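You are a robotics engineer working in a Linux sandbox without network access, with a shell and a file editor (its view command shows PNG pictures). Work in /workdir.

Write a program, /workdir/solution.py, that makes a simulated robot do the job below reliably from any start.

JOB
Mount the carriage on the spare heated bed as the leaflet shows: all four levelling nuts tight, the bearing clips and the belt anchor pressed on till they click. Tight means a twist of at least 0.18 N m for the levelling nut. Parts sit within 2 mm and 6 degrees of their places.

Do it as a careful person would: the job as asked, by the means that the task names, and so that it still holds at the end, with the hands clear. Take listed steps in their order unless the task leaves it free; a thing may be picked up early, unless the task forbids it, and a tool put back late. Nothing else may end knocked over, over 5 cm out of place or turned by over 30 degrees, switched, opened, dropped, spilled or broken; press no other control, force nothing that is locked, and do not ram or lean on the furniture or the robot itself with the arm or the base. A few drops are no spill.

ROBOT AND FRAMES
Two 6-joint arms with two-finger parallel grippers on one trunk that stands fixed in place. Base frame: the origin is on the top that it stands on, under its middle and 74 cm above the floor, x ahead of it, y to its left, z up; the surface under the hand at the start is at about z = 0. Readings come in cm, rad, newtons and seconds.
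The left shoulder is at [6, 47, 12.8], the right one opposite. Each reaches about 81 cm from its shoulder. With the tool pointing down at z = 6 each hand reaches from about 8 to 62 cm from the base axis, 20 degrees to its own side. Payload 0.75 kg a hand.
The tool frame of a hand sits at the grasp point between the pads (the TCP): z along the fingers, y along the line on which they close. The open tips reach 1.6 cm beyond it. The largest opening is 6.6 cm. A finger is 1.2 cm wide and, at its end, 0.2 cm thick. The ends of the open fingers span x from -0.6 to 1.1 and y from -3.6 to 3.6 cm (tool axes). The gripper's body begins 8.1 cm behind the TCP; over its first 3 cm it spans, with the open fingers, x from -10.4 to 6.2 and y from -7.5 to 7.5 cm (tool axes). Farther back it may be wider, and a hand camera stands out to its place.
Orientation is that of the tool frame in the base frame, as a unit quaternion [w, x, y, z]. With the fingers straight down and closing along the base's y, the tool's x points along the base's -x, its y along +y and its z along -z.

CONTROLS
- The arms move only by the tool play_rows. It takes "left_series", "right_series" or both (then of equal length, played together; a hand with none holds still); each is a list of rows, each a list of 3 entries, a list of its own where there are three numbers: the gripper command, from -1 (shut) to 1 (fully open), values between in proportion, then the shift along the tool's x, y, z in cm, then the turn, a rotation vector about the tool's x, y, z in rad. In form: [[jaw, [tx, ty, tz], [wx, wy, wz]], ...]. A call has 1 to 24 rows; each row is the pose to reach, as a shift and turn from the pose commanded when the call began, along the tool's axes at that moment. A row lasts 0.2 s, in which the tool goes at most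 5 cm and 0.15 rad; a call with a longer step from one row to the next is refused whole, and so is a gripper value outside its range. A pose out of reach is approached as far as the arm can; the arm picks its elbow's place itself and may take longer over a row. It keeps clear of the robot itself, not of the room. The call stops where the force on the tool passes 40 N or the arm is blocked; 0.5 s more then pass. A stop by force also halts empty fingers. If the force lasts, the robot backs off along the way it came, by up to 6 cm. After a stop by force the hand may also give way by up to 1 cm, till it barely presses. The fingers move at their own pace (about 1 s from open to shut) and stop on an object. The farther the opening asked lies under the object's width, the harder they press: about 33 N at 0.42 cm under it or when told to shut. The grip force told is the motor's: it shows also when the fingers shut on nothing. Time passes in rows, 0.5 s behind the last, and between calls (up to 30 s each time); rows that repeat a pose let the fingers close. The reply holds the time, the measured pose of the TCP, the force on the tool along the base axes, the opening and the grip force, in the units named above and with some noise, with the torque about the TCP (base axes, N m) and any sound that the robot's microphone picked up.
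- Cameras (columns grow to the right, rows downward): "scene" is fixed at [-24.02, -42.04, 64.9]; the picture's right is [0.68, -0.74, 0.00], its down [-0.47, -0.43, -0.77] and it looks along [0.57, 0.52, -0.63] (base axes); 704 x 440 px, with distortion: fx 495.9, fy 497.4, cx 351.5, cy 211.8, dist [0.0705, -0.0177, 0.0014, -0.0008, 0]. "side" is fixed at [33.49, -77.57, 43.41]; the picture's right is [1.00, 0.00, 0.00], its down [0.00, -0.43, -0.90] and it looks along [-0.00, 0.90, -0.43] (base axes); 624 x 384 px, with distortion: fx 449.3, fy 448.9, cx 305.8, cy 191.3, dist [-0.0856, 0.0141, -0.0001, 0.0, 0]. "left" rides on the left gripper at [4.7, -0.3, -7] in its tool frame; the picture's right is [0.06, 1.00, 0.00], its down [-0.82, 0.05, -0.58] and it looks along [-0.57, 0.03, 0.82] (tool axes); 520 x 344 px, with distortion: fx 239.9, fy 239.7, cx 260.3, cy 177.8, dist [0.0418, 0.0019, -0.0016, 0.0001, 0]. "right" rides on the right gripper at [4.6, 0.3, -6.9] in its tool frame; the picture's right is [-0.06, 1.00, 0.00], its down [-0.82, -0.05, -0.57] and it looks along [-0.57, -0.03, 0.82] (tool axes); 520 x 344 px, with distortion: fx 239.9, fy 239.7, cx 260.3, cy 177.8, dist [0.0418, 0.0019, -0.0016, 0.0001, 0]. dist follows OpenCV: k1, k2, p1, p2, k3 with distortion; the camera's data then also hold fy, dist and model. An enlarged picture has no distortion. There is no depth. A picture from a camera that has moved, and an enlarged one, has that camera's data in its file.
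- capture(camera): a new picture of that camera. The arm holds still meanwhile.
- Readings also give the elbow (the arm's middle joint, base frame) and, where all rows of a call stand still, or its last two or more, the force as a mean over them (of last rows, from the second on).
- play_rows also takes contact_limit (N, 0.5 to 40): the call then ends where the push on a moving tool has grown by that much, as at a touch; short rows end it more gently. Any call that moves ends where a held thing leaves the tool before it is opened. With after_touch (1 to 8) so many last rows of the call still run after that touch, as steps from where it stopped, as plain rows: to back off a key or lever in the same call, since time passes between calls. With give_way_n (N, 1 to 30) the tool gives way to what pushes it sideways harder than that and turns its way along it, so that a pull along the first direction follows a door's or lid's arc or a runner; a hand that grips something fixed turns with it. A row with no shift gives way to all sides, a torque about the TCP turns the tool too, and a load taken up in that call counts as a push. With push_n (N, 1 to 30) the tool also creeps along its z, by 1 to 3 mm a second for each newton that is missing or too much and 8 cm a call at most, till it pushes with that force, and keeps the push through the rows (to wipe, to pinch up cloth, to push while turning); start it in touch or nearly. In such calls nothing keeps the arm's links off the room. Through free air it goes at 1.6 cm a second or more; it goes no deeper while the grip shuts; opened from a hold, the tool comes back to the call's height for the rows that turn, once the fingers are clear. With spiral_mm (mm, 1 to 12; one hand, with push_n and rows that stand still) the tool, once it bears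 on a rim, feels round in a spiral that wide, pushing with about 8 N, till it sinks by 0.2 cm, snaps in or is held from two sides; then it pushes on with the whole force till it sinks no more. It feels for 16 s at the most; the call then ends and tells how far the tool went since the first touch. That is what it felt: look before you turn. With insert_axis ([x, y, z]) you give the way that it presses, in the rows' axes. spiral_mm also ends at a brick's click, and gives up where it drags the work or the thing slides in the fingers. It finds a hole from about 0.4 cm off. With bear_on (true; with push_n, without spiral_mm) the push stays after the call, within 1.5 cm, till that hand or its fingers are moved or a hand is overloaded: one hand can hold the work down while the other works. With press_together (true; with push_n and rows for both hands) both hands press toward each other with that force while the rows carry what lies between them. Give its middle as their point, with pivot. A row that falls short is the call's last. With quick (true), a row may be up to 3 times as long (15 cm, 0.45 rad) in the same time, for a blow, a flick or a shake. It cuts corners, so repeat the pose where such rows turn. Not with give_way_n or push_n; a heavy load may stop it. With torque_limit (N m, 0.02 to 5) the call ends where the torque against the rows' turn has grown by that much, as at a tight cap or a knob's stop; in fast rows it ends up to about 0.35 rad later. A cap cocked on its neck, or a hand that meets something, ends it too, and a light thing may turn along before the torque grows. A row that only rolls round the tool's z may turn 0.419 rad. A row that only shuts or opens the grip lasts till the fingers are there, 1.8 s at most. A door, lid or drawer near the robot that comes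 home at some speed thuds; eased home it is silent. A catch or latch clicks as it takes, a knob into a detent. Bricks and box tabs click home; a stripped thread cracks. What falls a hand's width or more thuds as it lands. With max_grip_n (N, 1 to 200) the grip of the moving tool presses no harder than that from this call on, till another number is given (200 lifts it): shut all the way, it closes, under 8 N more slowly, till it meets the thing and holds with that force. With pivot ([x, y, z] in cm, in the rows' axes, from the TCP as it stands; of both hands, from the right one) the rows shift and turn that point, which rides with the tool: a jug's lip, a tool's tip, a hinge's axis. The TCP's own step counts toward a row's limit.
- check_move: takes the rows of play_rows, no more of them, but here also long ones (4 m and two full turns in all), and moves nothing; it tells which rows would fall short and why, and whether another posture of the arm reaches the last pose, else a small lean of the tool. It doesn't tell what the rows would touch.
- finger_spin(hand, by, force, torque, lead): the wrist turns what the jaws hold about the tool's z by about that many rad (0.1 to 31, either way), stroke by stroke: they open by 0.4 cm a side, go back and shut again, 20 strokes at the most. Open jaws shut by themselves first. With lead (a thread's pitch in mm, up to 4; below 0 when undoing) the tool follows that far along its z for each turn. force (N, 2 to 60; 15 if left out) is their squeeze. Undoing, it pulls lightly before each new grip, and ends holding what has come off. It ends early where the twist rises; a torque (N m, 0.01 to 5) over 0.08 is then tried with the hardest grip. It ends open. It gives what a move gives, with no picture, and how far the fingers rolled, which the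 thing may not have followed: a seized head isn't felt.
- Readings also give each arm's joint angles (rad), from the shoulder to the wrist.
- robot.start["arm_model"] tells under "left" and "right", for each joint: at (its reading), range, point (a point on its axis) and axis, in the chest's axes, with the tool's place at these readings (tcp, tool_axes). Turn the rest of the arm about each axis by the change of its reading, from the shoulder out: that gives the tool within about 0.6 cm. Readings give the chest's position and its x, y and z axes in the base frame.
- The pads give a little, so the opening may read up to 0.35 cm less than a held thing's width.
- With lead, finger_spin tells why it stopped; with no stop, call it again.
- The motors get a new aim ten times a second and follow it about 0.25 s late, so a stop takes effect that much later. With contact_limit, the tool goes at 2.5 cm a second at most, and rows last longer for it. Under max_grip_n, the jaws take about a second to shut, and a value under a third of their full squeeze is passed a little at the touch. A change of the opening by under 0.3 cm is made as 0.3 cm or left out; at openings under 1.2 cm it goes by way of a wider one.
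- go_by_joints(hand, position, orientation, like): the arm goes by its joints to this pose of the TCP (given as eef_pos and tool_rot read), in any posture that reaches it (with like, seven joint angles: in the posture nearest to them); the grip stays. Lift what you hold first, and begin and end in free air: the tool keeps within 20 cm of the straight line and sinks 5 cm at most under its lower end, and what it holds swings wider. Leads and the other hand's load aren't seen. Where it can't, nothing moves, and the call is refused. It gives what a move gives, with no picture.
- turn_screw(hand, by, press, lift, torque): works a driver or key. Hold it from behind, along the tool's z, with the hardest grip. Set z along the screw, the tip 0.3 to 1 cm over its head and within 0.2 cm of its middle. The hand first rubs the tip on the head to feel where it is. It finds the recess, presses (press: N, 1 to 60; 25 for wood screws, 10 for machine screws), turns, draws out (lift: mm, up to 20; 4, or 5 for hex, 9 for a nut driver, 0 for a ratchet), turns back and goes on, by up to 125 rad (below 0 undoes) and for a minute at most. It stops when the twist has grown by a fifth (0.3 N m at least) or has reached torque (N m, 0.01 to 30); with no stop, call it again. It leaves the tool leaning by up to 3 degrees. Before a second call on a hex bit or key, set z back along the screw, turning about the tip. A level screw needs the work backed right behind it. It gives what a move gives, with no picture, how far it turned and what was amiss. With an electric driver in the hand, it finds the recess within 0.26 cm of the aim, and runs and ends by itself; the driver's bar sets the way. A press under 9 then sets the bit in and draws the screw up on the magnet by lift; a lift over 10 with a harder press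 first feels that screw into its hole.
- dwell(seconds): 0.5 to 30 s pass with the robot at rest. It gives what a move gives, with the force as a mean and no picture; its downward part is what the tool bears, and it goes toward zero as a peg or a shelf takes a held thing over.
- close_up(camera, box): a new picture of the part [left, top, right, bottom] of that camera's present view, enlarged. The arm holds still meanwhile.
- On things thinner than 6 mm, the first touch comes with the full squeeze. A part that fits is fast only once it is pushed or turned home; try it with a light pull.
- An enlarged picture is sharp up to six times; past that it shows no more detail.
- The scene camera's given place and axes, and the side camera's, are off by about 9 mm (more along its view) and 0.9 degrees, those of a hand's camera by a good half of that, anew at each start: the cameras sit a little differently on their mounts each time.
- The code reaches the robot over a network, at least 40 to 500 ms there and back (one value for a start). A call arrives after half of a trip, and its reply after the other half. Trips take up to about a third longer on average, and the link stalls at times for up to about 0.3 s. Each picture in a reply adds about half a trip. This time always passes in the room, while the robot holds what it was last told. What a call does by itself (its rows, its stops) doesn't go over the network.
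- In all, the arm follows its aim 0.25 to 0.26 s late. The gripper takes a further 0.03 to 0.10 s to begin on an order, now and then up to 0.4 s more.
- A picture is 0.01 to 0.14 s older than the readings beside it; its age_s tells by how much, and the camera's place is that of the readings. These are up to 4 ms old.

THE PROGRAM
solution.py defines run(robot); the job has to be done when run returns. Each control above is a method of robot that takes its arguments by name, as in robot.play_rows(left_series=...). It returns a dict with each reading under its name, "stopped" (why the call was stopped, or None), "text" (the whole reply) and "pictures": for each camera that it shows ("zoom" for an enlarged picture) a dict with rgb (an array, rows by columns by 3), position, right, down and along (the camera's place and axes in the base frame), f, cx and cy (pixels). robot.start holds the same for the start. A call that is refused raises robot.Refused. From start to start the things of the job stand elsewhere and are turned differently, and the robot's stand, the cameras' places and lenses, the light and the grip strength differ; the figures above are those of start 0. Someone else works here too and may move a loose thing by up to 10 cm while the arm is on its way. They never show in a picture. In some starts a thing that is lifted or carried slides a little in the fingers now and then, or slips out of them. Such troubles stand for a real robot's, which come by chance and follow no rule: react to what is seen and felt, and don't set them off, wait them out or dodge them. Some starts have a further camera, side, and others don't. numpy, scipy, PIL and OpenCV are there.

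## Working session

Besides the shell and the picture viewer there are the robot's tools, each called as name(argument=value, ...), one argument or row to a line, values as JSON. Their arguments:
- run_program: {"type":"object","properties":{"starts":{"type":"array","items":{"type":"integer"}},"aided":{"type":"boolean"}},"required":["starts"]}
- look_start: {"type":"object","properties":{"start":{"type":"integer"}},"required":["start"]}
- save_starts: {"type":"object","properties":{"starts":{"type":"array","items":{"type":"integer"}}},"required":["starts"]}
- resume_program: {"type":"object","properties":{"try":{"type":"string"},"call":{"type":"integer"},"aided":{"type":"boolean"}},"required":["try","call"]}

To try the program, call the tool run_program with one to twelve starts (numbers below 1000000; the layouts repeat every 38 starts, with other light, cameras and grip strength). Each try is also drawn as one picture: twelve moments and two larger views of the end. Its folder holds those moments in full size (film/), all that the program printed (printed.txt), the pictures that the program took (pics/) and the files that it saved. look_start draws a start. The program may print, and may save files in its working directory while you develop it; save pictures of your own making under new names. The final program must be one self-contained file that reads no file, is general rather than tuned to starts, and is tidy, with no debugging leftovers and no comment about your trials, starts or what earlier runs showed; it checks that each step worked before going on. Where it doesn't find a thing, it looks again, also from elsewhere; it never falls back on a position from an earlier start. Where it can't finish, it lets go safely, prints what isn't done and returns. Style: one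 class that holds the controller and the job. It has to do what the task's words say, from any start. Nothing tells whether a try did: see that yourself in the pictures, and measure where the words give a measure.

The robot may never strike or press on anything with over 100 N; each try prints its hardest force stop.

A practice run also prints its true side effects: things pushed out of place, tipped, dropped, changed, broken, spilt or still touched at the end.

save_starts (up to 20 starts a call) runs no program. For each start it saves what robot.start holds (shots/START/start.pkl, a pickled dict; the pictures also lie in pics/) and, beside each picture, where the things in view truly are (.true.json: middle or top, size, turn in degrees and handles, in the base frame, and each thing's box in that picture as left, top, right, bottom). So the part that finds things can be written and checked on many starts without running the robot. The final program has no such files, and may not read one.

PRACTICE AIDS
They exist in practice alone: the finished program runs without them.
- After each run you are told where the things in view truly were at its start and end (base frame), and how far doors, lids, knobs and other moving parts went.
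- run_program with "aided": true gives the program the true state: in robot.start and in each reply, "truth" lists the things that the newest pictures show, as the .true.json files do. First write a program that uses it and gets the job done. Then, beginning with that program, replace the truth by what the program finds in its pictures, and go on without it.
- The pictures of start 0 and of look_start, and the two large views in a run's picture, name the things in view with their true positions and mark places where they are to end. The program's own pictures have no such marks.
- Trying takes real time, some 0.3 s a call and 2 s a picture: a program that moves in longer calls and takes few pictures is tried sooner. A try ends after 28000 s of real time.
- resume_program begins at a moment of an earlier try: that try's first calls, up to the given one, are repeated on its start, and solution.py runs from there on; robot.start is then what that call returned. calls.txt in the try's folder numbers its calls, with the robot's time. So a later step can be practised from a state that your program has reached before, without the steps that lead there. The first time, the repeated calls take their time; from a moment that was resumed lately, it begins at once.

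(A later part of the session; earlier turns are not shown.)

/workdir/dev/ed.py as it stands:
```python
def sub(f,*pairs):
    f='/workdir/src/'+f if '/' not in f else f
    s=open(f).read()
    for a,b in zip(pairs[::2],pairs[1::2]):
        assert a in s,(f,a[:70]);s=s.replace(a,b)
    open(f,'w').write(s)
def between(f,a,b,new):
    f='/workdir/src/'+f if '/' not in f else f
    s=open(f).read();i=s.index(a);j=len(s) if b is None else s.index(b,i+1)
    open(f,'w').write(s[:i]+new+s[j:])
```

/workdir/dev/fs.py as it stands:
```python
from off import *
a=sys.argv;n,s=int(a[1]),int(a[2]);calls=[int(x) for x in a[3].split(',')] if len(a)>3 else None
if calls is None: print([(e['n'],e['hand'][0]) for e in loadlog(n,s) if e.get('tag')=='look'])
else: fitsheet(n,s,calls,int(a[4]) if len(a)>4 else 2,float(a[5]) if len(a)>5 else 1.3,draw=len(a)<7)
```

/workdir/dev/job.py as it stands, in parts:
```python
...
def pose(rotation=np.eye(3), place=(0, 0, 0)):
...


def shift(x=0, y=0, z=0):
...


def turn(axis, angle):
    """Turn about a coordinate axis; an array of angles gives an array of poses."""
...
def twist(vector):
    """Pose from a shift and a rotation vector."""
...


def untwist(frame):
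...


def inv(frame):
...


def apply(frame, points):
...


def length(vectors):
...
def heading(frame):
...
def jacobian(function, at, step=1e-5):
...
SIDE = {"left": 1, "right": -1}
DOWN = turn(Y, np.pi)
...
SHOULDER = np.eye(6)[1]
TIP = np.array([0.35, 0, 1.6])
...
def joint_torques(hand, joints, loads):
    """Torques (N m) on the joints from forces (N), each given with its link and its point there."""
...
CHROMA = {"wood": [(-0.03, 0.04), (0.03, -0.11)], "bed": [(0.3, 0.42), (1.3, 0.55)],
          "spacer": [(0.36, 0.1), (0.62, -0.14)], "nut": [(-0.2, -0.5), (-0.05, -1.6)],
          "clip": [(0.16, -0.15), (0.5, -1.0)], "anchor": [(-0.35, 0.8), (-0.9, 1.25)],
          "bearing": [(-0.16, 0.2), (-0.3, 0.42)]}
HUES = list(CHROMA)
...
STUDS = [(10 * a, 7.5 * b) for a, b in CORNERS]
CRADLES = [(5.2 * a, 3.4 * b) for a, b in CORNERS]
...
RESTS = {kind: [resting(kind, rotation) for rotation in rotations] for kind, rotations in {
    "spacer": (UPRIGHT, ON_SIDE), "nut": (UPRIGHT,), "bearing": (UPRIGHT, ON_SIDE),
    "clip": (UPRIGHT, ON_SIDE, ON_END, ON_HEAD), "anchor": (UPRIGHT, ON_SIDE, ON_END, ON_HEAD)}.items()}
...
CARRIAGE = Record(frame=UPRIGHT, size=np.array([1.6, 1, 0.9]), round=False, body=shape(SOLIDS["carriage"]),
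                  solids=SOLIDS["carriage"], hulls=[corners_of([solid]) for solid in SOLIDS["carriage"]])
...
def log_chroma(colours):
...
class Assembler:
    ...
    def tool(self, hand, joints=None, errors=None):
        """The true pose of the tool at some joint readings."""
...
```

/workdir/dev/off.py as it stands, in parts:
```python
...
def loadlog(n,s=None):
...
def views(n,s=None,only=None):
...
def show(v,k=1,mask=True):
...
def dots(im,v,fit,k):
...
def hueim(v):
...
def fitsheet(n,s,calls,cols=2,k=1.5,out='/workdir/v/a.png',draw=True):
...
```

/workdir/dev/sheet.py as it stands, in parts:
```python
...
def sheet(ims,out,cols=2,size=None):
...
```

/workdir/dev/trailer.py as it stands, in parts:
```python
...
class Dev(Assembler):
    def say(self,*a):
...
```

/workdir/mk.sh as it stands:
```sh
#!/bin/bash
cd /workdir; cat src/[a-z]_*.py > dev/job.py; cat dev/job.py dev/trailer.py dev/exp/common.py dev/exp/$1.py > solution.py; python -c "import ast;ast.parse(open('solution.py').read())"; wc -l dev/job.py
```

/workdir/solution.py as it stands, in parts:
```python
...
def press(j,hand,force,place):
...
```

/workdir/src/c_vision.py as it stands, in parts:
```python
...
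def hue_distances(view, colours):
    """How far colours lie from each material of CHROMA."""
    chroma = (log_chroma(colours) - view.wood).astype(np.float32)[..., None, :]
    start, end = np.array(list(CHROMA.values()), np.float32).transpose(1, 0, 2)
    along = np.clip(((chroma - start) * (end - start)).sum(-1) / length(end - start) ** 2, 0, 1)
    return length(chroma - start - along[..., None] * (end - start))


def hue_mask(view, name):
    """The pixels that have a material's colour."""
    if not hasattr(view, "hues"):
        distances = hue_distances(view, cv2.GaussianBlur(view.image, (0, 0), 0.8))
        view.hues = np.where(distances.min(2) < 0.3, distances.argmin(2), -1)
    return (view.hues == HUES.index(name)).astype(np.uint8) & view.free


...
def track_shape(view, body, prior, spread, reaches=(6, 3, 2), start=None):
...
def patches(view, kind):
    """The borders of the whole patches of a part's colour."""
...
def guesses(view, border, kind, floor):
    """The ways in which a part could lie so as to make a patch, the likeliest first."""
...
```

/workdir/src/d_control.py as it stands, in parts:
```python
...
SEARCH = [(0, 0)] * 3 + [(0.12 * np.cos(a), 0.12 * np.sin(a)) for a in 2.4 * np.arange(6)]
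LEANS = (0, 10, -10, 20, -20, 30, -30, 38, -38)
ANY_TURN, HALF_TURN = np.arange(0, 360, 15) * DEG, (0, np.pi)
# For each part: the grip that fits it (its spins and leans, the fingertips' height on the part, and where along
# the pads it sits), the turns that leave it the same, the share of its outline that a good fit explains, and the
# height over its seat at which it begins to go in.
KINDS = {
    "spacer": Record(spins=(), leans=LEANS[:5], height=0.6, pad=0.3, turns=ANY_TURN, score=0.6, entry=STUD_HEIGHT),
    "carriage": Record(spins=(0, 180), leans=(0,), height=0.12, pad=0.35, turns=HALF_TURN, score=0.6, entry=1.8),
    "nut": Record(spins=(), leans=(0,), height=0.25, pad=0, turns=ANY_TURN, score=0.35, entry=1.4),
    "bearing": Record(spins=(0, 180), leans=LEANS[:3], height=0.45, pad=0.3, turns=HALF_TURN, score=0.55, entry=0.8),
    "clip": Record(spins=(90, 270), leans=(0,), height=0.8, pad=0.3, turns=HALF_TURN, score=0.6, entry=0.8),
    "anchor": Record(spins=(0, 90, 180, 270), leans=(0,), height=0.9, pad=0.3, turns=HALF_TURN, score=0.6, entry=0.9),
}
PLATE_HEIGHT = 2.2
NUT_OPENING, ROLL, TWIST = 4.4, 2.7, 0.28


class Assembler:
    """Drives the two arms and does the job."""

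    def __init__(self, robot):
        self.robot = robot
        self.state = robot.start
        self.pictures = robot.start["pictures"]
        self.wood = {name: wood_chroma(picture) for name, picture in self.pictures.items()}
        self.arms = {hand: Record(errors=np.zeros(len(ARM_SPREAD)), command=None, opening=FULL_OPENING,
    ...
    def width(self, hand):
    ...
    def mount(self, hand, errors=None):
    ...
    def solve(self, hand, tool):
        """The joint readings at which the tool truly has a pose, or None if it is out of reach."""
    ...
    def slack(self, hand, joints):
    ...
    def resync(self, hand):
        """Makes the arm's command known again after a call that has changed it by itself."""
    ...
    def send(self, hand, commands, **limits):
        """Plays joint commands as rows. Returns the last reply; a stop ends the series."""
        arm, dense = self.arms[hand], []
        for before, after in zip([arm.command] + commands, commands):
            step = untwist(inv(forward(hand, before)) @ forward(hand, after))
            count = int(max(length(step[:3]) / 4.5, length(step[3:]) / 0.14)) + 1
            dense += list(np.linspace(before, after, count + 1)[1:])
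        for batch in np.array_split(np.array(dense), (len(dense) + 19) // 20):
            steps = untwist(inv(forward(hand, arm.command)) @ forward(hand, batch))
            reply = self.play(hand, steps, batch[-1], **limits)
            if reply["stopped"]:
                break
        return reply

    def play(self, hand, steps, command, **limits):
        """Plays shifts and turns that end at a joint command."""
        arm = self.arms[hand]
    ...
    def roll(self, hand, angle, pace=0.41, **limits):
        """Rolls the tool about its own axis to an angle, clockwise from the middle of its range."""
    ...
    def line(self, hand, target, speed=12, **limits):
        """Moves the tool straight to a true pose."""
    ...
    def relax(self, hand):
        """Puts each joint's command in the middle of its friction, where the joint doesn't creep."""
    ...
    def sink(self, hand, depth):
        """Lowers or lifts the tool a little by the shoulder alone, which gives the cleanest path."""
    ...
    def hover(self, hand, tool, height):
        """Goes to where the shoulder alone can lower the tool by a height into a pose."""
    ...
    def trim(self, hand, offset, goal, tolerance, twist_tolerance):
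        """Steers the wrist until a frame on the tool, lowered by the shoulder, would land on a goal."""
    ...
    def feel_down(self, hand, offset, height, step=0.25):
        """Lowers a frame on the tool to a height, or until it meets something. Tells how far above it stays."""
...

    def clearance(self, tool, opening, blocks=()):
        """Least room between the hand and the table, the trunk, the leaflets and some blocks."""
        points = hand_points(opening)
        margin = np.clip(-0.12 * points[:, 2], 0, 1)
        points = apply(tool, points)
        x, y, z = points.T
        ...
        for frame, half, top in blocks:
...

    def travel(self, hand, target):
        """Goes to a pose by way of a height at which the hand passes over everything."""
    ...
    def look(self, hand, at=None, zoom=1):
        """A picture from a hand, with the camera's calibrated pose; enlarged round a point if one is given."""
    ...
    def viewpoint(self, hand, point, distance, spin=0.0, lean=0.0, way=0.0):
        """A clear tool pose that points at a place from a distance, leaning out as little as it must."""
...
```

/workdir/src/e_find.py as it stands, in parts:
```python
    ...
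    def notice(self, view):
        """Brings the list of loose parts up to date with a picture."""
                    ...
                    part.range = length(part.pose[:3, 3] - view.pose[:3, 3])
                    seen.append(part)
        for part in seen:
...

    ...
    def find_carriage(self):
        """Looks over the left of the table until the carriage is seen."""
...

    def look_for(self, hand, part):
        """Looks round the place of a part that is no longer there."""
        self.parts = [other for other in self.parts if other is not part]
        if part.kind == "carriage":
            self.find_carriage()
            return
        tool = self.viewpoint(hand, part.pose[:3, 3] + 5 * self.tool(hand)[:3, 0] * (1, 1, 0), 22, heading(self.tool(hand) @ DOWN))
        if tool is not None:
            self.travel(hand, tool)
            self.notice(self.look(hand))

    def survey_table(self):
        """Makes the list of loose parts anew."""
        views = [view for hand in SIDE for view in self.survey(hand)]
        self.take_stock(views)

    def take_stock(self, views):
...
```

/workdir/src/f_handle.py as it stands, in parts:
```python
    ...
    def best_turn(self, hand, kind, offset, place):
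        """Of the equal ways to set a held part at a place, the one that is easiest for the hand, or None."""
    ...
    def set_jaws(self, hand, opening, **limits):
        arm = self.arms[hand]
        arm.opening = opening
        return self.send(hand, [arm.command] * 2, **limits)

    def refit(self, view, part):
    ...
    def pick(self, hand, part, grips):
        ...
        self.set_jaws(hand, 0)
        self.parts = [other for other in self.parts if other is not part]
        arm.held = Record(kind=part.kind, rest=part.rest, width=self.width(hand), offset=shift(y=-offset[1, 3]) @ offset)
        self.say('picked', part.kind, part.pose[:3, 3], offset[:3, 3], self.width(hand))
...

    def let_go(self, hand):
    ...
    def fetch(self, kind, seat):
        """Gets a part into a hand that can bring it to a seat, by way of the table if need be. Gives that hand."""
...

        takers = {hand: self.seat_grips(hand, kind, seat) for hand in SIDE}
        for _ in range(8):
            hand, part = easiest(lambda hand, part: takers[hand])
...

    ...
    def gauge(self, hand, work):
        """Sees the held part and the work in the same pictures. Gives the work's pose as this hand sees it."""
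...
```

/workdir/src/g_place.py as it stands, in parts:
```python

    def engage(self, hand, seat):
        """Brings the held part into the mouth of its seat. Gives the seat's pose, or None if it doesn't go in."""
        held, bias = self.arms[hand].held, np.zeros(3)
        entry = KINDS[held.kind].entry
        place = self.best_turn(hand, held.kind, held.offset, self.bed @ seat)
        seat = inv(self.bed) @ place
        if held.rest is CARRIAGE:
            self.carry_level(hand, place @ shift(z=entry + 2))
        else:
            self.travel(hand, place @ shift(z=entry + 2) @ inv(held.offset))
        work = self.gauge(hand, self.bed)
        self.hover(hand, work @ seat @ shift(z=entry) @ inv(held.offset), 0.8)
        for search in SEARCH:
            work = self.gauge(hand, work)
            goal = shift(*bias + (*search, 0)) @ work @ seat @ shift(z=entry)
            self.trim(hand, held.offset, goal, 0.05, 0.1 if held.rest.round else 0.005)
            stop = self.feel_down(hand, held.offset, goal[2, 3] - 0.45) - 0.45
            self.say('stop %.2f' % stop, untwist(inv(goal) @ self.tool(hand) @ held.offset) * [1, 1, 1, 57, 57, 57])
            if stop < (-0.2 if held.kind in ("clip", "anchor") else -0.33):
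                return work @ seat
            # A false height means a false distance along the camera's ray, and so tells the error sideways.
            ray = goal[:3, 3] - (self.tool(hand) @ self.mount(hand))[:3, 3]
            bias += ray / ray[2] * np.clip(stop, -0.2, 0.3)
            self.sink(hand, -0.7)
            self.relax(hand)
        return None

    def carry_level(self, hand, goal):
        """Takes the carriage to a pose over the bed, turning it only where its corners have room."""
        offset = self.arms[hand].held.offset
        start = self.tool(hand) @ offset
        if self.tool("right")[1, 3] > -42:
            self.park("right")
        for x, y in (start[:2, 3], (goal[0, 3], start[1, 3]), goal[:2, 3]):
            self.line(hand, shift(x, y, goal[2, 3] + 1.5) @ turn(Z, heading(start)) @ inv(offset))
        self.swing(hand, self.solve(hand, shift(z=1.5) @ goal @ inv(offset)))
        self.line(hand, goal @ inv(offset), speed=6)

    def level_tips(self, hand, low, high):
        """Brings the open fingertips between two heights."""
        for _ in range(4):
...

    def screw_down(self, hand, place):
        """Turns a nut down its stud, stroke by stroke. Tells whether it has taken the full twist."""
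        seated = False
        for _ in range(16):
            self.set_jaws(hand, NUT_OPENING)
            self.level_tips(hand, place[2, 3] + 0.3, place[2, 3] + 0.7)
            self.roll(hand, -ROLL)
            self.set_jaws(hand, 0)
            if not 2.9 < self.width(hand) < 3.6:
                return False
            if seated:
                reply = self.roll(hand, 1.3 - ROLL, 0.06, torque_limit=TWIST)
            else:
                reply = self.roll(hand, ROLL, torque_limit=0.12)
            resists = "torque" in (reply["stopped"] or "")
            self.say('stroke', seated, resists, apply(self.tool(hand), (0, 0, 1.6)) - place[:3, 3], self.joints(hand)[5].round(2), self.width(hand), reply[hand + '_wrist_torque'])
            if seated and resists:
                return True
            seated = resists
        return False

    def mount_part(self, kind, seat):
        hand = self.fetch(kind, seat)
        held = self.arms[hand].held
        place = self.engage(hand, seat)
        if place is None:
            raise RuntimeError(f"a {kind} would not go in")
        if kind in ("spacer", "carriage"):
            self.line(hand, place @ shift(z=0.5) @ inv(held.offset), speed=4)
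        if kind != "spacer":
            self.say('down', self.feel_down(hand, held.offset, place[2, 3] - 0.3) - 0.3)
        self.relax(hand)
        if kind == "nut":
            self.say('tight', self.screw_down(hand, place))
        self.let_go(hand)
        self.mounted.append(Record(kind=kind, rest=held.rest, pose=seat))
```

```bash
cd /workdir; grep -v '  trim' runs/030_start0/dev.txt | cut -c1-330
```

```text
[355 579s]   feel 0.24 0.18 [22.08 -7.33] [-0.5, 1.1, 1.4]
[356 580s]   feel -0.14 0.04 [22.06 -7.28] [-1.5, 5.2, 0.5]
[357 581s] picked clip [22.02 -7.22  0.01] [0.38 0.07 2.31] 2.75
[362 589s] gauge 0.98 0.82/186 [0.11 0.12 0.01 0.04 0.08 0.03] [0.37 0.   2.25] [0.05 0.54]
[363 589s] gauge 0.95 0.78/178 [ 0.11  0.08  0.07 -0.04  0.02 -0.01] [0.34 0.02 2.26] [-0.28  1.14]
[366 593s] gauge 1.00 0.82/154 [ 0.07  0.11 -0.02  0.13  0.28 -0.1 ] [0.37 0.01 2.24] [-0.31  0.86]
[367 593s] gauge 0.93 0.80/153 [ 0.09  0.11 -0.01  0.09  0.27 -0.1 ] [0.34 0.02 2.25] [-0.26  1.07]
[369 596s]   feel 0.47 0.11 [37.66 13.37] [-0.5, -0.1, 2.4]
[370 597s]   feel 0.31 0.19 [37.68 13.42] [0.8, 0.4, 3.6]
[371 598s]   feel -0.12 0.01 [37.59 13.48] [-1.7, 1.6, 1.1]
[371 598s] stop -0.57 [ 0.06  0.04 -0.57  0.43 -0.63  0.07]
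[373 601s]   feel 0.48 0.22 [37.57 13.5 ] [-2.5, 3.1, 0.7]
[374 602s]   feel 0.45 0.44 [37.62 13.5 ] [-1.4, 0.8, 5.5]
[374 602s] down 0.14683234038068022
[376 604s] press 4 [ 0.07  0.02  0.12  0.48 -0.69  0.09] [-0.3, 1.2, 9.0] [ 0.97 10.87 -2.62  0.01  3.53  0.  ] None 2.75
[377 605s] press 8 [ 0.07  0.02  0.11  0.49 -0.7   0.09] [-0.9, 1.7, 11.2] [ 0.97 16.34  0.75  0.01  3.61  0.  ] None 2.75
[378 606s] press 12 [ 0.06  0.02  0.1   0.49 -0.7   0.08] [-3.2, 3.8, 14.9] [ 0.84 21.6   4.45 -0.04  3.61  0.  ] None 2.75
[379 608s] press 16 [ 0.06  0.02  0.09  0.51 -0.72  0.08] [-0.5, 1.0, 18.1] [ 0.84 26.88  8.14 -0.04  3.27  0.  ] None 2.75
[380 609s] NOTE play_rows {'heard': 'snap'}
[380 609s] press 20 [ 0.04 -0.    0.01  0.5  -0.71  0.08] [1.0, -0.9, 21.0] [ 0.85 30.81 11.58 -0.04  5.21  0.  ] None 2.75
[381 610s] press 24 [ 0.04  0.01 -0.    0.51 -0.72  0.08] [2.1, -1.7, 24.4] [ 0.72 36.37 14.8  -0.09  5.15  0.  ] None 2.75
[382 612s] press 28 [ 0.04  0.01 -0.01  0.51 -0.71  0.08] [2.3, -4.0, 26.6] [ 0.72 42.02 17.86 -0.09  5.66  0.  ] None 2.75
[383 613s] press 32 [ 0.04  0.02 -0.02  0.52 -0.73  0.07] [5.1, -5.3, 30.4] [ 0.59 47.58 21.08 -0.14  5.6   0.  ] None 2.75
[384 614s] press 36 [ 0.03  0.03 -0.03  0.53 -0.69  0.08] [6.3, -5.8, 36.1] [ 0.53 53.29 24.03 -0.77  6.27  0.  ] None 2.75
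[385 615s] after [ 0.06  0.02  0.02  0.5  -0.71  0.08]
[415 668s]   feel 0.36 0.08 [ 44.12 -18.05] [0.3, -0.3, 1.7]
[416 669s]   feel -0.05 0.00 [ 44.01 -18.12] [-2.6, -1.7, 1.5]
[417 670s] picked clip [ 44.1  -18.02  -0.14] [ 0.22 -0.03  2.4 ] 2.75
[425 685s]   feel 0.32 0.00 [13.89 -0.08] [-0.2, -3.0, 1.3]
[426 686s]   feel 0.18 0.11 [13.96 -0.12] [0.2, -0.1, 3.5]
[427 687s]   feel 0.19 0.35 [13.96 -0.13] [-0.8, -7.1, 4.1]
[458 748s]   feel 0.34 0.03 [ 18.68 -16.08] [-0.7, -1.5, 1.6]
[459 748s]   feel 0.16 0.11 [ 18.66 -16.14] [-1.0, -0.4, 1.1]
[460 750s]   feel -0.04 0.12 [ 18.61 -16.22] [-0.9, -1.3, 1.5]
[461 751s] picked clip [ 18.63 -16.24  -0.01] [ 0.33 -0.02  2.41] 2.75
[469 766s]   feel 0.30 0.00 [16.09 -4.09] [-0.5, -3.6, 1.3]
[470 767s]   feel 0.16 0.11 [16.08 -4.07] [0.2, -1.0, 1.5]
[471 768s]   feel 0.14 0.30 [16.07 -4.1 ] [-1.3, -4.1, 3.6]
```

```bash
cd /workdir/dev; python fs.py 30 0; python - <<'E'
from off import *
n=[e['n'] for e in loadlog(30,0) if e.get('tag')=='look' and e['n']>374]
fitsheet(30,0,n[:20],5,0.75)
E
```

```text
[(349, 'l'), (351, 'l'), (362, 'l'), (363, 'l'), (366, 'l'), (367, 'l'), (375, 'l'), (386, 'l'), (389, 'l'), (394, 'l'), (397, 'l'), (403, 'r'), (406, 'r'), (409, 'r'), (411, 'r'), (437, 'l'), (440, 'l'), (444, 'l'), (451, 'r'), (453, 'r'), (481, 'l'), (484, 'l'), (490, 'r'), (493, 'r')]
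```

View /workdir/v/a.png

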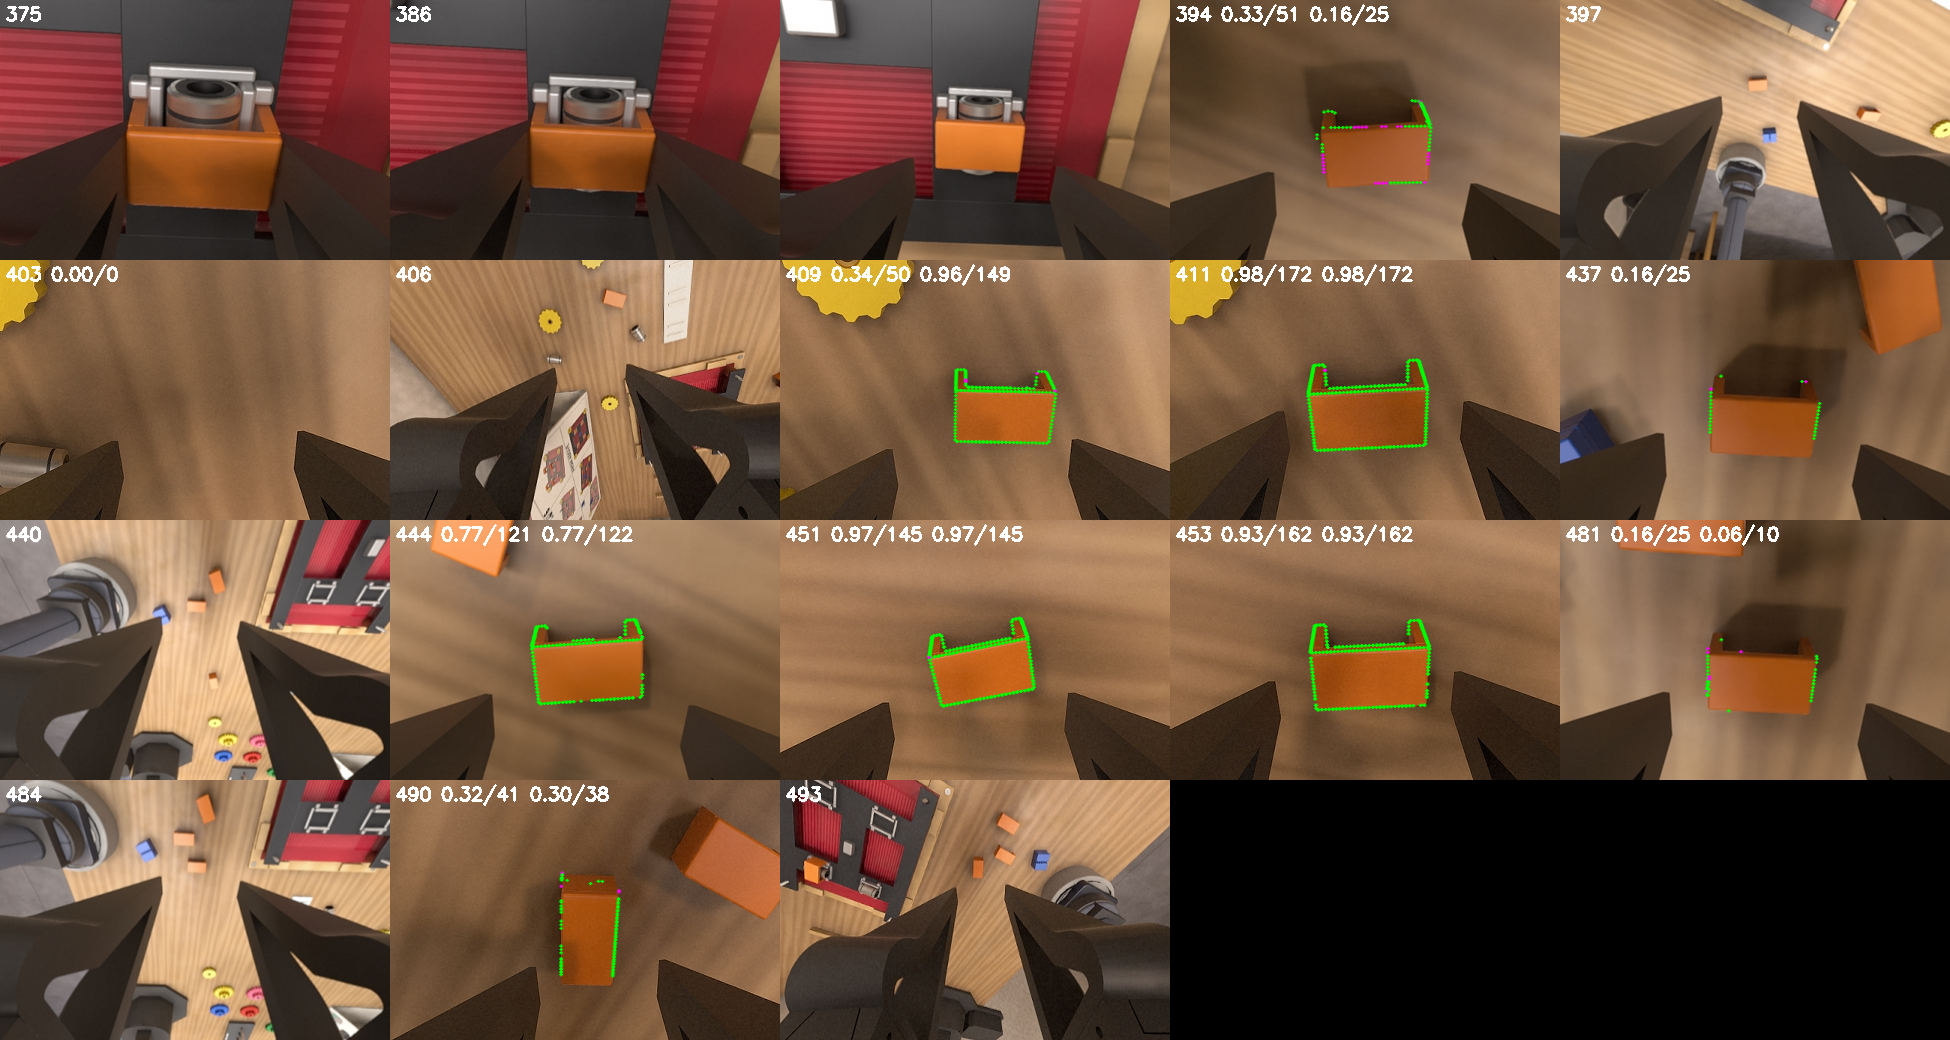

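```bash
cd /workdir/dev; python - <<'E'
from off import *
V=views(30,0,[394,437,481,490,444,446,484]);ims=[]
for v in V:
    if v.n==484: continue
    c=log_chroma(cv2.GaussianBlur(v.image,(0,0),1.5))-v.wood
    print(v.n,v.wood,'top',c[200,270],v.image[200,270],'wood',c[60,100],c[300,260],c[130,400],'med',np.median(c[v.free>0],0))
    ims+=[show(v,1,False),hueim(v),np.dstack([(c[...,0]*400+100).clip(0,255)]*3).astype(np.uint8),np.dstack([(-c[...,1]*300+100).clip(0,255)]*3).astype(np.uint8)]
sheet(ims,'/workdir/v/a.png',4,(390,258))
E
```

```text
394 [ 0.29 -0.38] top [ 0.45 -0.44] [143.  66.  26.] wood [ 0.07 -0.1 ] [0.01 0.04] [-0.01  0.1 ] med [0.02 0.04]
437 [ 0.29 -0.38] top [ 0.53 -1.  ] [137.  58.  10.] wood [0.   0.08] [0.03 0.01] [ 0.06 -0.01] med [0.03 0.01]
444 [ 0.29 -0.38] top [ 0.5  -0.95] [163.  72.  15.] wood [ 0.21 -0.16] [ 0.06 -0.08] [0.02 0.  ] med [ 0.04 -0.02]
481 [ 0.29 -0.38] top [ 0.52 -1.03] [146.  62.  11.] wood [-0.01  0.1 ] [0.02 0.06] [ 0.05 -0.05] med [0.03 0.01]
490 [ 0.33 -0.41] top [ 0.53 -1.22] [145.  57.   5.] wood [ 0.04 -0.02] [ 0.11 -0.15] [ 0.42 -0.53] med [ 0.05 -0.04]
```

View /workdir/v/a.png

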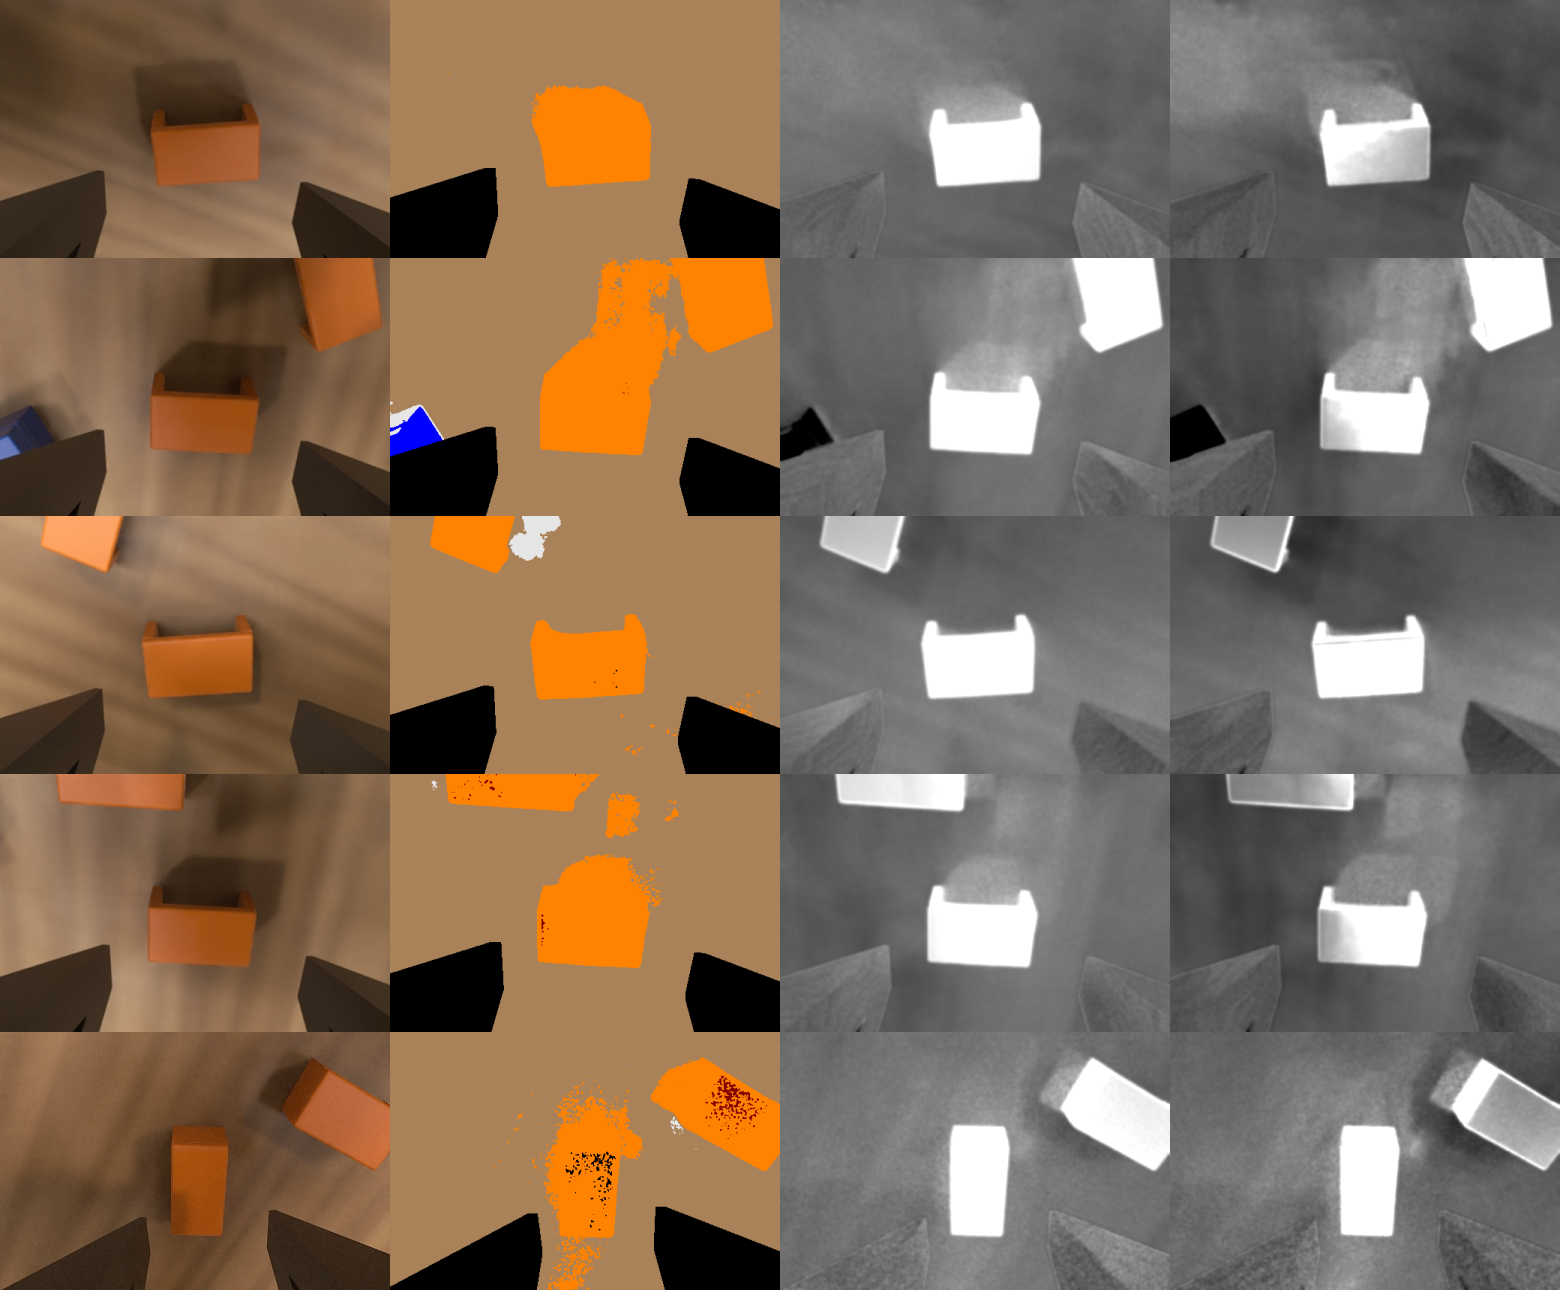

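```bash
cd /workdir/dev; python - <<'E'
from ed import *
sub('c_vision.py','''    start, end = np.array(list(CHROMA.values()), np.float32).transpose(1, 0, 2)
    along = np.clip(((chroma - start) * (end - start)).sum(-1) / length(end - start) ** 2, 0, 1)
    return length(chroma - start - along[..., None] * (end - start))
''','''    start, end = np.array(list(CHROMA.values()), np.float32).transpose(1, 0, 2)
    # Wood in the shade is lit by the wood and the parts round it, and so has a deeper colour.
    shade = np.clip(np.log(np.percentile(view.image[::4, ::4, 0], 75) / (colours[..., 0] + 6)), 0, 1)
    way = end - start + shade[..., None, None] * np.outer(np.equal(HUES, "wood"), (0.2, -0.2)).astype(np.float32)
    along = np.clip(((chroma - start) * way).sum(-1) / length(way) ** 2, 0, 1)
    return length(chroma - start - along[..., None] * way)
''')
E
cd ..; ./mk.sh e4; cd dev; cat > t2.py <<'E'
from off import *
import sys
def refits(n,s,calls,kind):
    ims=[]
    for v in views(n,s,calls):
        tipw=apply(v.tool,(0.3,0,1.6));d=v.tool[:3,2];p=tipw-d*tipw[2]/d[2]
        part=Record(kind=kind,rest=RESTS[kind][0],pose=shift(*p[:2])@turn(Z,heading(v.tool)+np.pi/2))
        fits=[]
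        for b in patches(v,kind):
            for g in guesses(v,b,kind,0):
                if g.rest is part.rest:
                    f=track_shape(v,part.rest.body,g.pose,(0.5,0.5,0.07,0.004,0.004,0.3),(10,6,3,2));fits.append(f);print(v.n,'%.2f %.2f %d'%(g.share,f.score,f.count))
        im=show(v,1,False)
        for f in fits: dots(im,v,f,1)
        ims+=[im,hueim(v)]
    return ims
sheet(refits(30,0,[394,437,444,481,490,397,440,484],'clip'),'/workdir/v/a.png',4,(390,258))
E
python t2.py
```

```text
1441 dev/job.py
394 0.79 0.85 132
397 0.30 0.00 0
437 0.75 0.48 77
440 0.37 0.00 0
440 0.42 0.71 17
440 0.87 0.92 24
444 0.90 1.00 158
481 0.72 0.92 144
484 0.39 0.41 9
484 0.83 0.94 16
490 0.85 1.00 128
```

View /workdir/v/a.png

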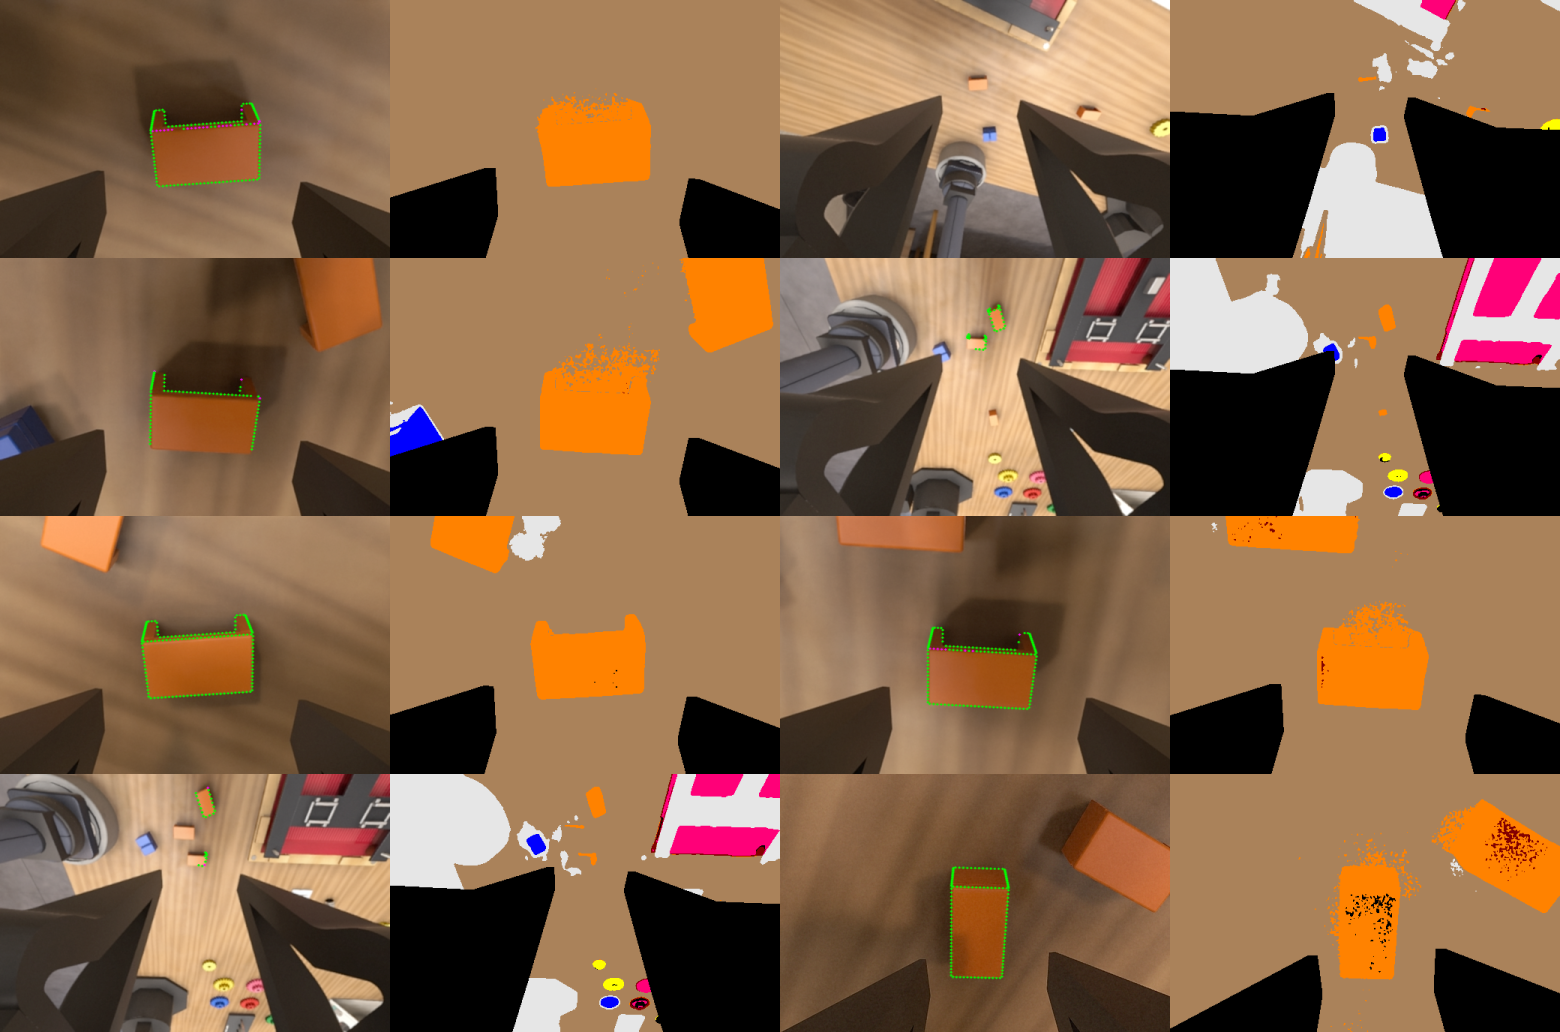

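```bash
cd /workdir/dev; python - <<'E'
from ed import *
between('c_vision.py','''    # Wood in the shade''','''def hue_mask''','''    # A part is pale only where it shines; in the shade such a colour is wood that the part lights up.
    shade = np.clip(np.log(np.percentile(view.image[::4, ::4, 0], 75) / (colours[..., 0] + 6)), 0, 1)[..., None]
    along = ((chroma - start) * (end - start)).sum(-1) / length(end - start) ** 2
    along = np.clip(along, 0.7 * shade * np.equal(HUES, "clip"), 1 + shade * np.equal(HUES, "wood"))
    return length(chroma - start - along[..., None] * (end - start))


''')
between('d_control.py','# For each part: the grip','class Assembler','''# For each part: the grip that fits it (its spins and leans, the fingertips' height on the part, and where along
# the pads it sits), the turns that leave it the same, the share of its outline that a good fit explains, and the
# heights over its seat at which it begins to go in and at which it is surely in.
KINDS = {
    "spacer": Record(spins=(), leans=LEANS[:5], height=0.6, pad=0.3, turns=ANY_TURN, score=0.6, entry=3.6, inside=3.27),
    "carriage": Record(spins=(0, 180), leans=(0,), height=0.12, pad=0.35, turns=HALF_TURN, score=0.6, entry=1.8, inside=1.47),
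    "nut": Record(spins=(), leans=(0,), height=0.25, pad=0, turns=ANY_TURN, score=0.35, entry=1.4, inside=1.07),
    "bearing": Record(spins=(0, 180), leans=LEANS[:3], height=0.65, pad=0.3, turns=HALF_TURN, score=0.55, entry=0.7, inside=0.17),
    "clip": Record(spins=(90, 270), leans=(0,), height=0.8, pad=0.3, turns=HALF_TURN, score=0.6, entry=0.8, inside=0.3),
    "anchor": Record(spins=(0, 90, 180, 270), leans=(0,), height=0.9, pad=0.3, turns=HALF_TURN, score=0.6, entry=0.9, inside=0.55),
}
PLATE_HEIGHT = 2.2
JOINT_STIFFNESS = 295
NUT_OPENING, ROLL, TWIST = 4.4, 2.7, 0.36


''')
sub('d_control.py','''        if reply["stopped"]:
            self.resync(hand)
        return reply
''','''        if reply["stopped"]:
            self.resync(hand)
        if arm.held and self.width(hand) < arm.held.width - 0.5:
            raise InterruptedError(f"the {arm.held.kind} has slipped out of the {hand} hand")
        return reply
''','''    def clearance(self''','''    def press(self, hand, force):
        """Pushes straight down with about a force (N), to which the shoulder and the elbow each give their share."""
        arm, joints = self.arms[hand], self.joints(hand)
        rising, falling = self.slack(hand, joints)
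        goal = joints - (rising + (falling - rising) * (1 - SHOULDER) / 2)
        goal += joint_torques(hand, joints, [(5, (0, 0, -force), TIP)]) / JOINT_STIFFNESS
        goal = np.where((0, 1, 1, 0, 0, 0), goal, arm.command)
        return self.send(hand, list(np.linspace(arm.command, goal, 4)[1:]) + [goal])

    def scrub(self, hand, radius):
        """Leads the fingertips round a level spiral with the wrist, and back to its middle."""
        tip, command = self.tool(hand) @ shift(*TIP), self.arms[hand].command
        slopes = jacobian(lambda joints: untwist(inv(tip) @ self.tool(hand, joints) @ shift(*TIP))[[0, 1, 5]], self.joints(hand))
        angles = np.linspace(0, 5 * np.pi, 31)
        ways = radius * np.interp(angles, angles[[0, 6, -3, -1]], (0, 0.6, 1, 0)) * [np.cos(angles), np.sin(angles), 0 * angles]
        self.send(hand, list(command + np.c_[np.zeros((len(angles), 3)), np.linalg.solve(slopes[:, 3:], ways).T]))

    def clearance(self''')
between('g_place.py','    def engage','    def carry_level','''    def engage(self, hand, seat):
        """Brings the held part into the mouth of its seat. Gives the seat's pose, or None if it doesn't go in."""
        held, bias = self.arms[hand].held, np.zeros(3)
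        kind = KINDS[held.kind]
        place = self.best_turn(hand, held.kind, held.offset, self.bed @ seat)
        seat = inv(self.bed) @ place
        if held.rest is CARRIAGE:
            self.carry_level(hand, place @ shift(z=kind.entry + 2))
        else:
            self.travel(hand, place @ shift(z=kind.entry + 2) @ inv(held.offset))
        work = self.gauge(hand, self.bed)
        self.hover(hand, work @ seat @ shift(z=kind.entry) @ inv(held.offset), 0.8)
        for search in SEARCH:
            work = self.gauge(hand, work)
            goal = shift(*bias + (*search, 0)) @ work @ seat @ shift(z=kind.entry)
            self.trim(hand, held.offset, goal, 0.05, 0.1 if held.rest.round else 0.005)
            floor = goal[2, 3] - kind.entry
            height = self.feel_down(hand, held.offset, floor + kind.inside - 0.12) + kind.inside - 0.12
            self.say('stop %.2f' % height, untwist(inv(goal) @ self.tool(hand) @ held.offset) * [1, 1, 1, 57, 57, 57])
            if held.kind in ("bearing", "clip", "anchor"):
                height = self.settle(hand, floor, kind.inside)
            else:
                # A false height means a false distance along the camera's ray, and so tells the error sideways.
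                ray = goal[:3, 3] - (self.tool(hand) @ self.mount(hand))[:3, 3]
                bias += ray / ray[2] * np.clip(height - kind.entry, -0.2, 0.3)
            if height < kind.inside:
                return work @ seat
            self.sink(hand, height - kind.entry - 0.7)
            self.relax(hand)
        return None

    def settle(self, hand, floor, inside):
        """Slides the held part about under a light push until it drops in. Gives its height over the floor."""
        for radius in (0, 0.25, 0.35, 0.45, 0.45):
            if radius:
                self.scrub(hand, radius)
            self.press(hand, 5)
            height = (self.tool(hand) @ self.arms[hand].held.offset)[2, 3] - floor
            self.say('settle %.2f %.2f' % (radius, height), (self.tool(hand) @ self.arms[hand].held.offset)[:2, 3], self.state[hand + '_wrist_force'])
            if height < inside:
                break
        return height

    def snap_on(self, hand):
        """Presses the held part harder and harder. Tells whether it has clicked home."""
        for force in (10, 16, 22, 27, 31, 34):
            reply = self.press(hand, force)
            self.say('press', force, (self.tool(hand) @ self.arms[hand].held.offset)[:3, 3], reply[hand + '_wrist_force'], reply.get('heard'))
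            if any(sound in str(reply.get("heard")) for sound in ("snap", "click")):
                return True
        return False

''')
between('g_place.py','    def screw_down',None,'''    def screw_down(self, hand, place):
        """Turns a nut down its stud, stroke by stroke. Tells whether it has taken the full twist."""
        seated = False
        for _ in range(16):
            self.set_jaws(hand, NUT_OPENING)
            self.level_tips(hand, place[2, 3] + 0.3, place[2, 3] + 0.7)
            self.roll(hand, -ROLL)
            self.set_jaws(hand, 0)
            if not 2.9 < self.width(hand) < 3.6:
                return False
            if seated and self.tighten(hand):
                return True
            reply = self.roll(hand, ROLL, torque_limit=0.12)
            seated = "torque" in (reply["stopped"] or "")
            self.say('stroke', seated, apply(self.tool(hand), (0, 0, 1.6)) - place[:3, 3], self.joints(hand)[5].round(2), self.width(hand), reply[hand + '_wrist_torque'])
        return False

    def tighten(self, hand):
        """Turns a gripped nut on in small steps. Tells whether its twist has reached TWIST."""
        for angle in np.arange(0.12, 1.6, 0.12):
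            self.roll(hand, angle - ROLL, 0.05)
            torques = [self.send(hand, [self.arms[hand].command] * 2)[hand + "_wrist_torque"][2]]
            self.say('tighten %.2f' % angle, self.joints(hand)[5].round(3), self.arms[hand].command[5].round(3), torques, self.width(hand))
            if torques[0] > TWIST:
                return True
        return False

    def fit_part(self, hand, seat):
        """Puts the held part in its seat and makes it fast. Tells whether that has worked."""
        held = self.arms[hand].held
        place = self.engage(hand, seat)
        if place is None:
            raise RuntimeError(f"a {held.kind} would not go in")
        done = True
        if held.kind in ("spacer", "carriage"):
            self.line(hand, place @ shift(z=0.5) @ inv(held.offset), speed=4)
        if held.kind in ("carriage", "nut"):
            self.say('down', self.feel_down(hand, held.offset, place[2, 3] - 0.3) - 0.3)
        if held.kind in ("clip", "anchor"):
            done = self.snap_on(hand)
        self.relax(hand)
        if held.kind == "nut":
            self.arms[hand].held = None
            done = self.screw_down(hand, place)
        self.let_go(hand)
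        self.mounted.append(Record(kind=held.kind, rest=held.rest, pose=seat))
        self.say('== fitted', held.kind, done)
        return done

    def mount_part(self, kind, seat):
        self.fit_part(self.fetch(kind, seat), seat)
''')
sub('f_handle.py','''        arm = self.arms[hand]
        self.set_jaws(hand, self.width(hand) + 1)
        arm.held = None
''','''        self.arms[hand].held = None
        self.set_jaws(hand, self.width(hand) + 1)
''','''        self.parts = [other for other in self.parts if other is not part]
        arm.held = Record''','''        if abs(self.width(hand) - grip.width) > 0.45:
            self.say('missed', self.width(hand))
            self.let_go(hand)
            return False
        self.parts = [other for other in self.parts if other is not part]
        arm.held = Record''','for _ in range(8):','for _ in range(12):')
between('e_find.py','    def look_for','    def survey_table','''    def look_for(self, hand, part):
        """Looks round the place of a part that is no longer there, from several sides if need be."""
        self.parts = [other for other in self.parts if other is not part]
        if part.kind == "carriage":
            self.find_carriage()
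            return
        known, start = len([other for other in self.parts if other.kind == part.kind]), heading(self.tool(hand) @ DOWN)
        for spin in start + np.array([0, 1.6, -1.6, 3.1]):
            tool = self.viewpoint(hand, apply(shift(*part.pose[:2, 3]) @ turn(Z, spin), (-5, 0, 0)), 21, spin)
            if tool is not None:
                self.travel(hand, tool)
                self.notice(self.look(hand))
            if len([other for other in self.parts if other.kind == part.kind]) > known:
                return

''')
sub('e_find.py','''                    seen.append(part)''','''                    seen += [part] * int(part.range < 48)''')
E
cd ..; cat > dev/exp/e4.py <<'E'
RESUME='/workdir/runs/021_start0/snap_carriage.pkl'
def experiment(j):
    j.robot.n=240
    def peek(c):
        for h in SIDE:
            if abs(j.tool(h)[1,3])<40: j.look(h,apply(j.bed,(*c,2.5)),2)
    j.mount_part('anchor',shift(z=PLATE_HEIGHT));peek((0,0))
    for c in CRADLES: j.mount_part('bearing',shift(*c,PLATE_HEIGHT));peek(c)
    for c in CRADLES: j.mount_part('clip',shift(*c,PLATE_HEIGHT));peek(c)
    for x,y in STUDS[3:]: j.mount_part('nut',shift(x,y,PLATE_HEIGHT))
E
./mk.sh e4
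```

```text
1508 dev/job.py
```

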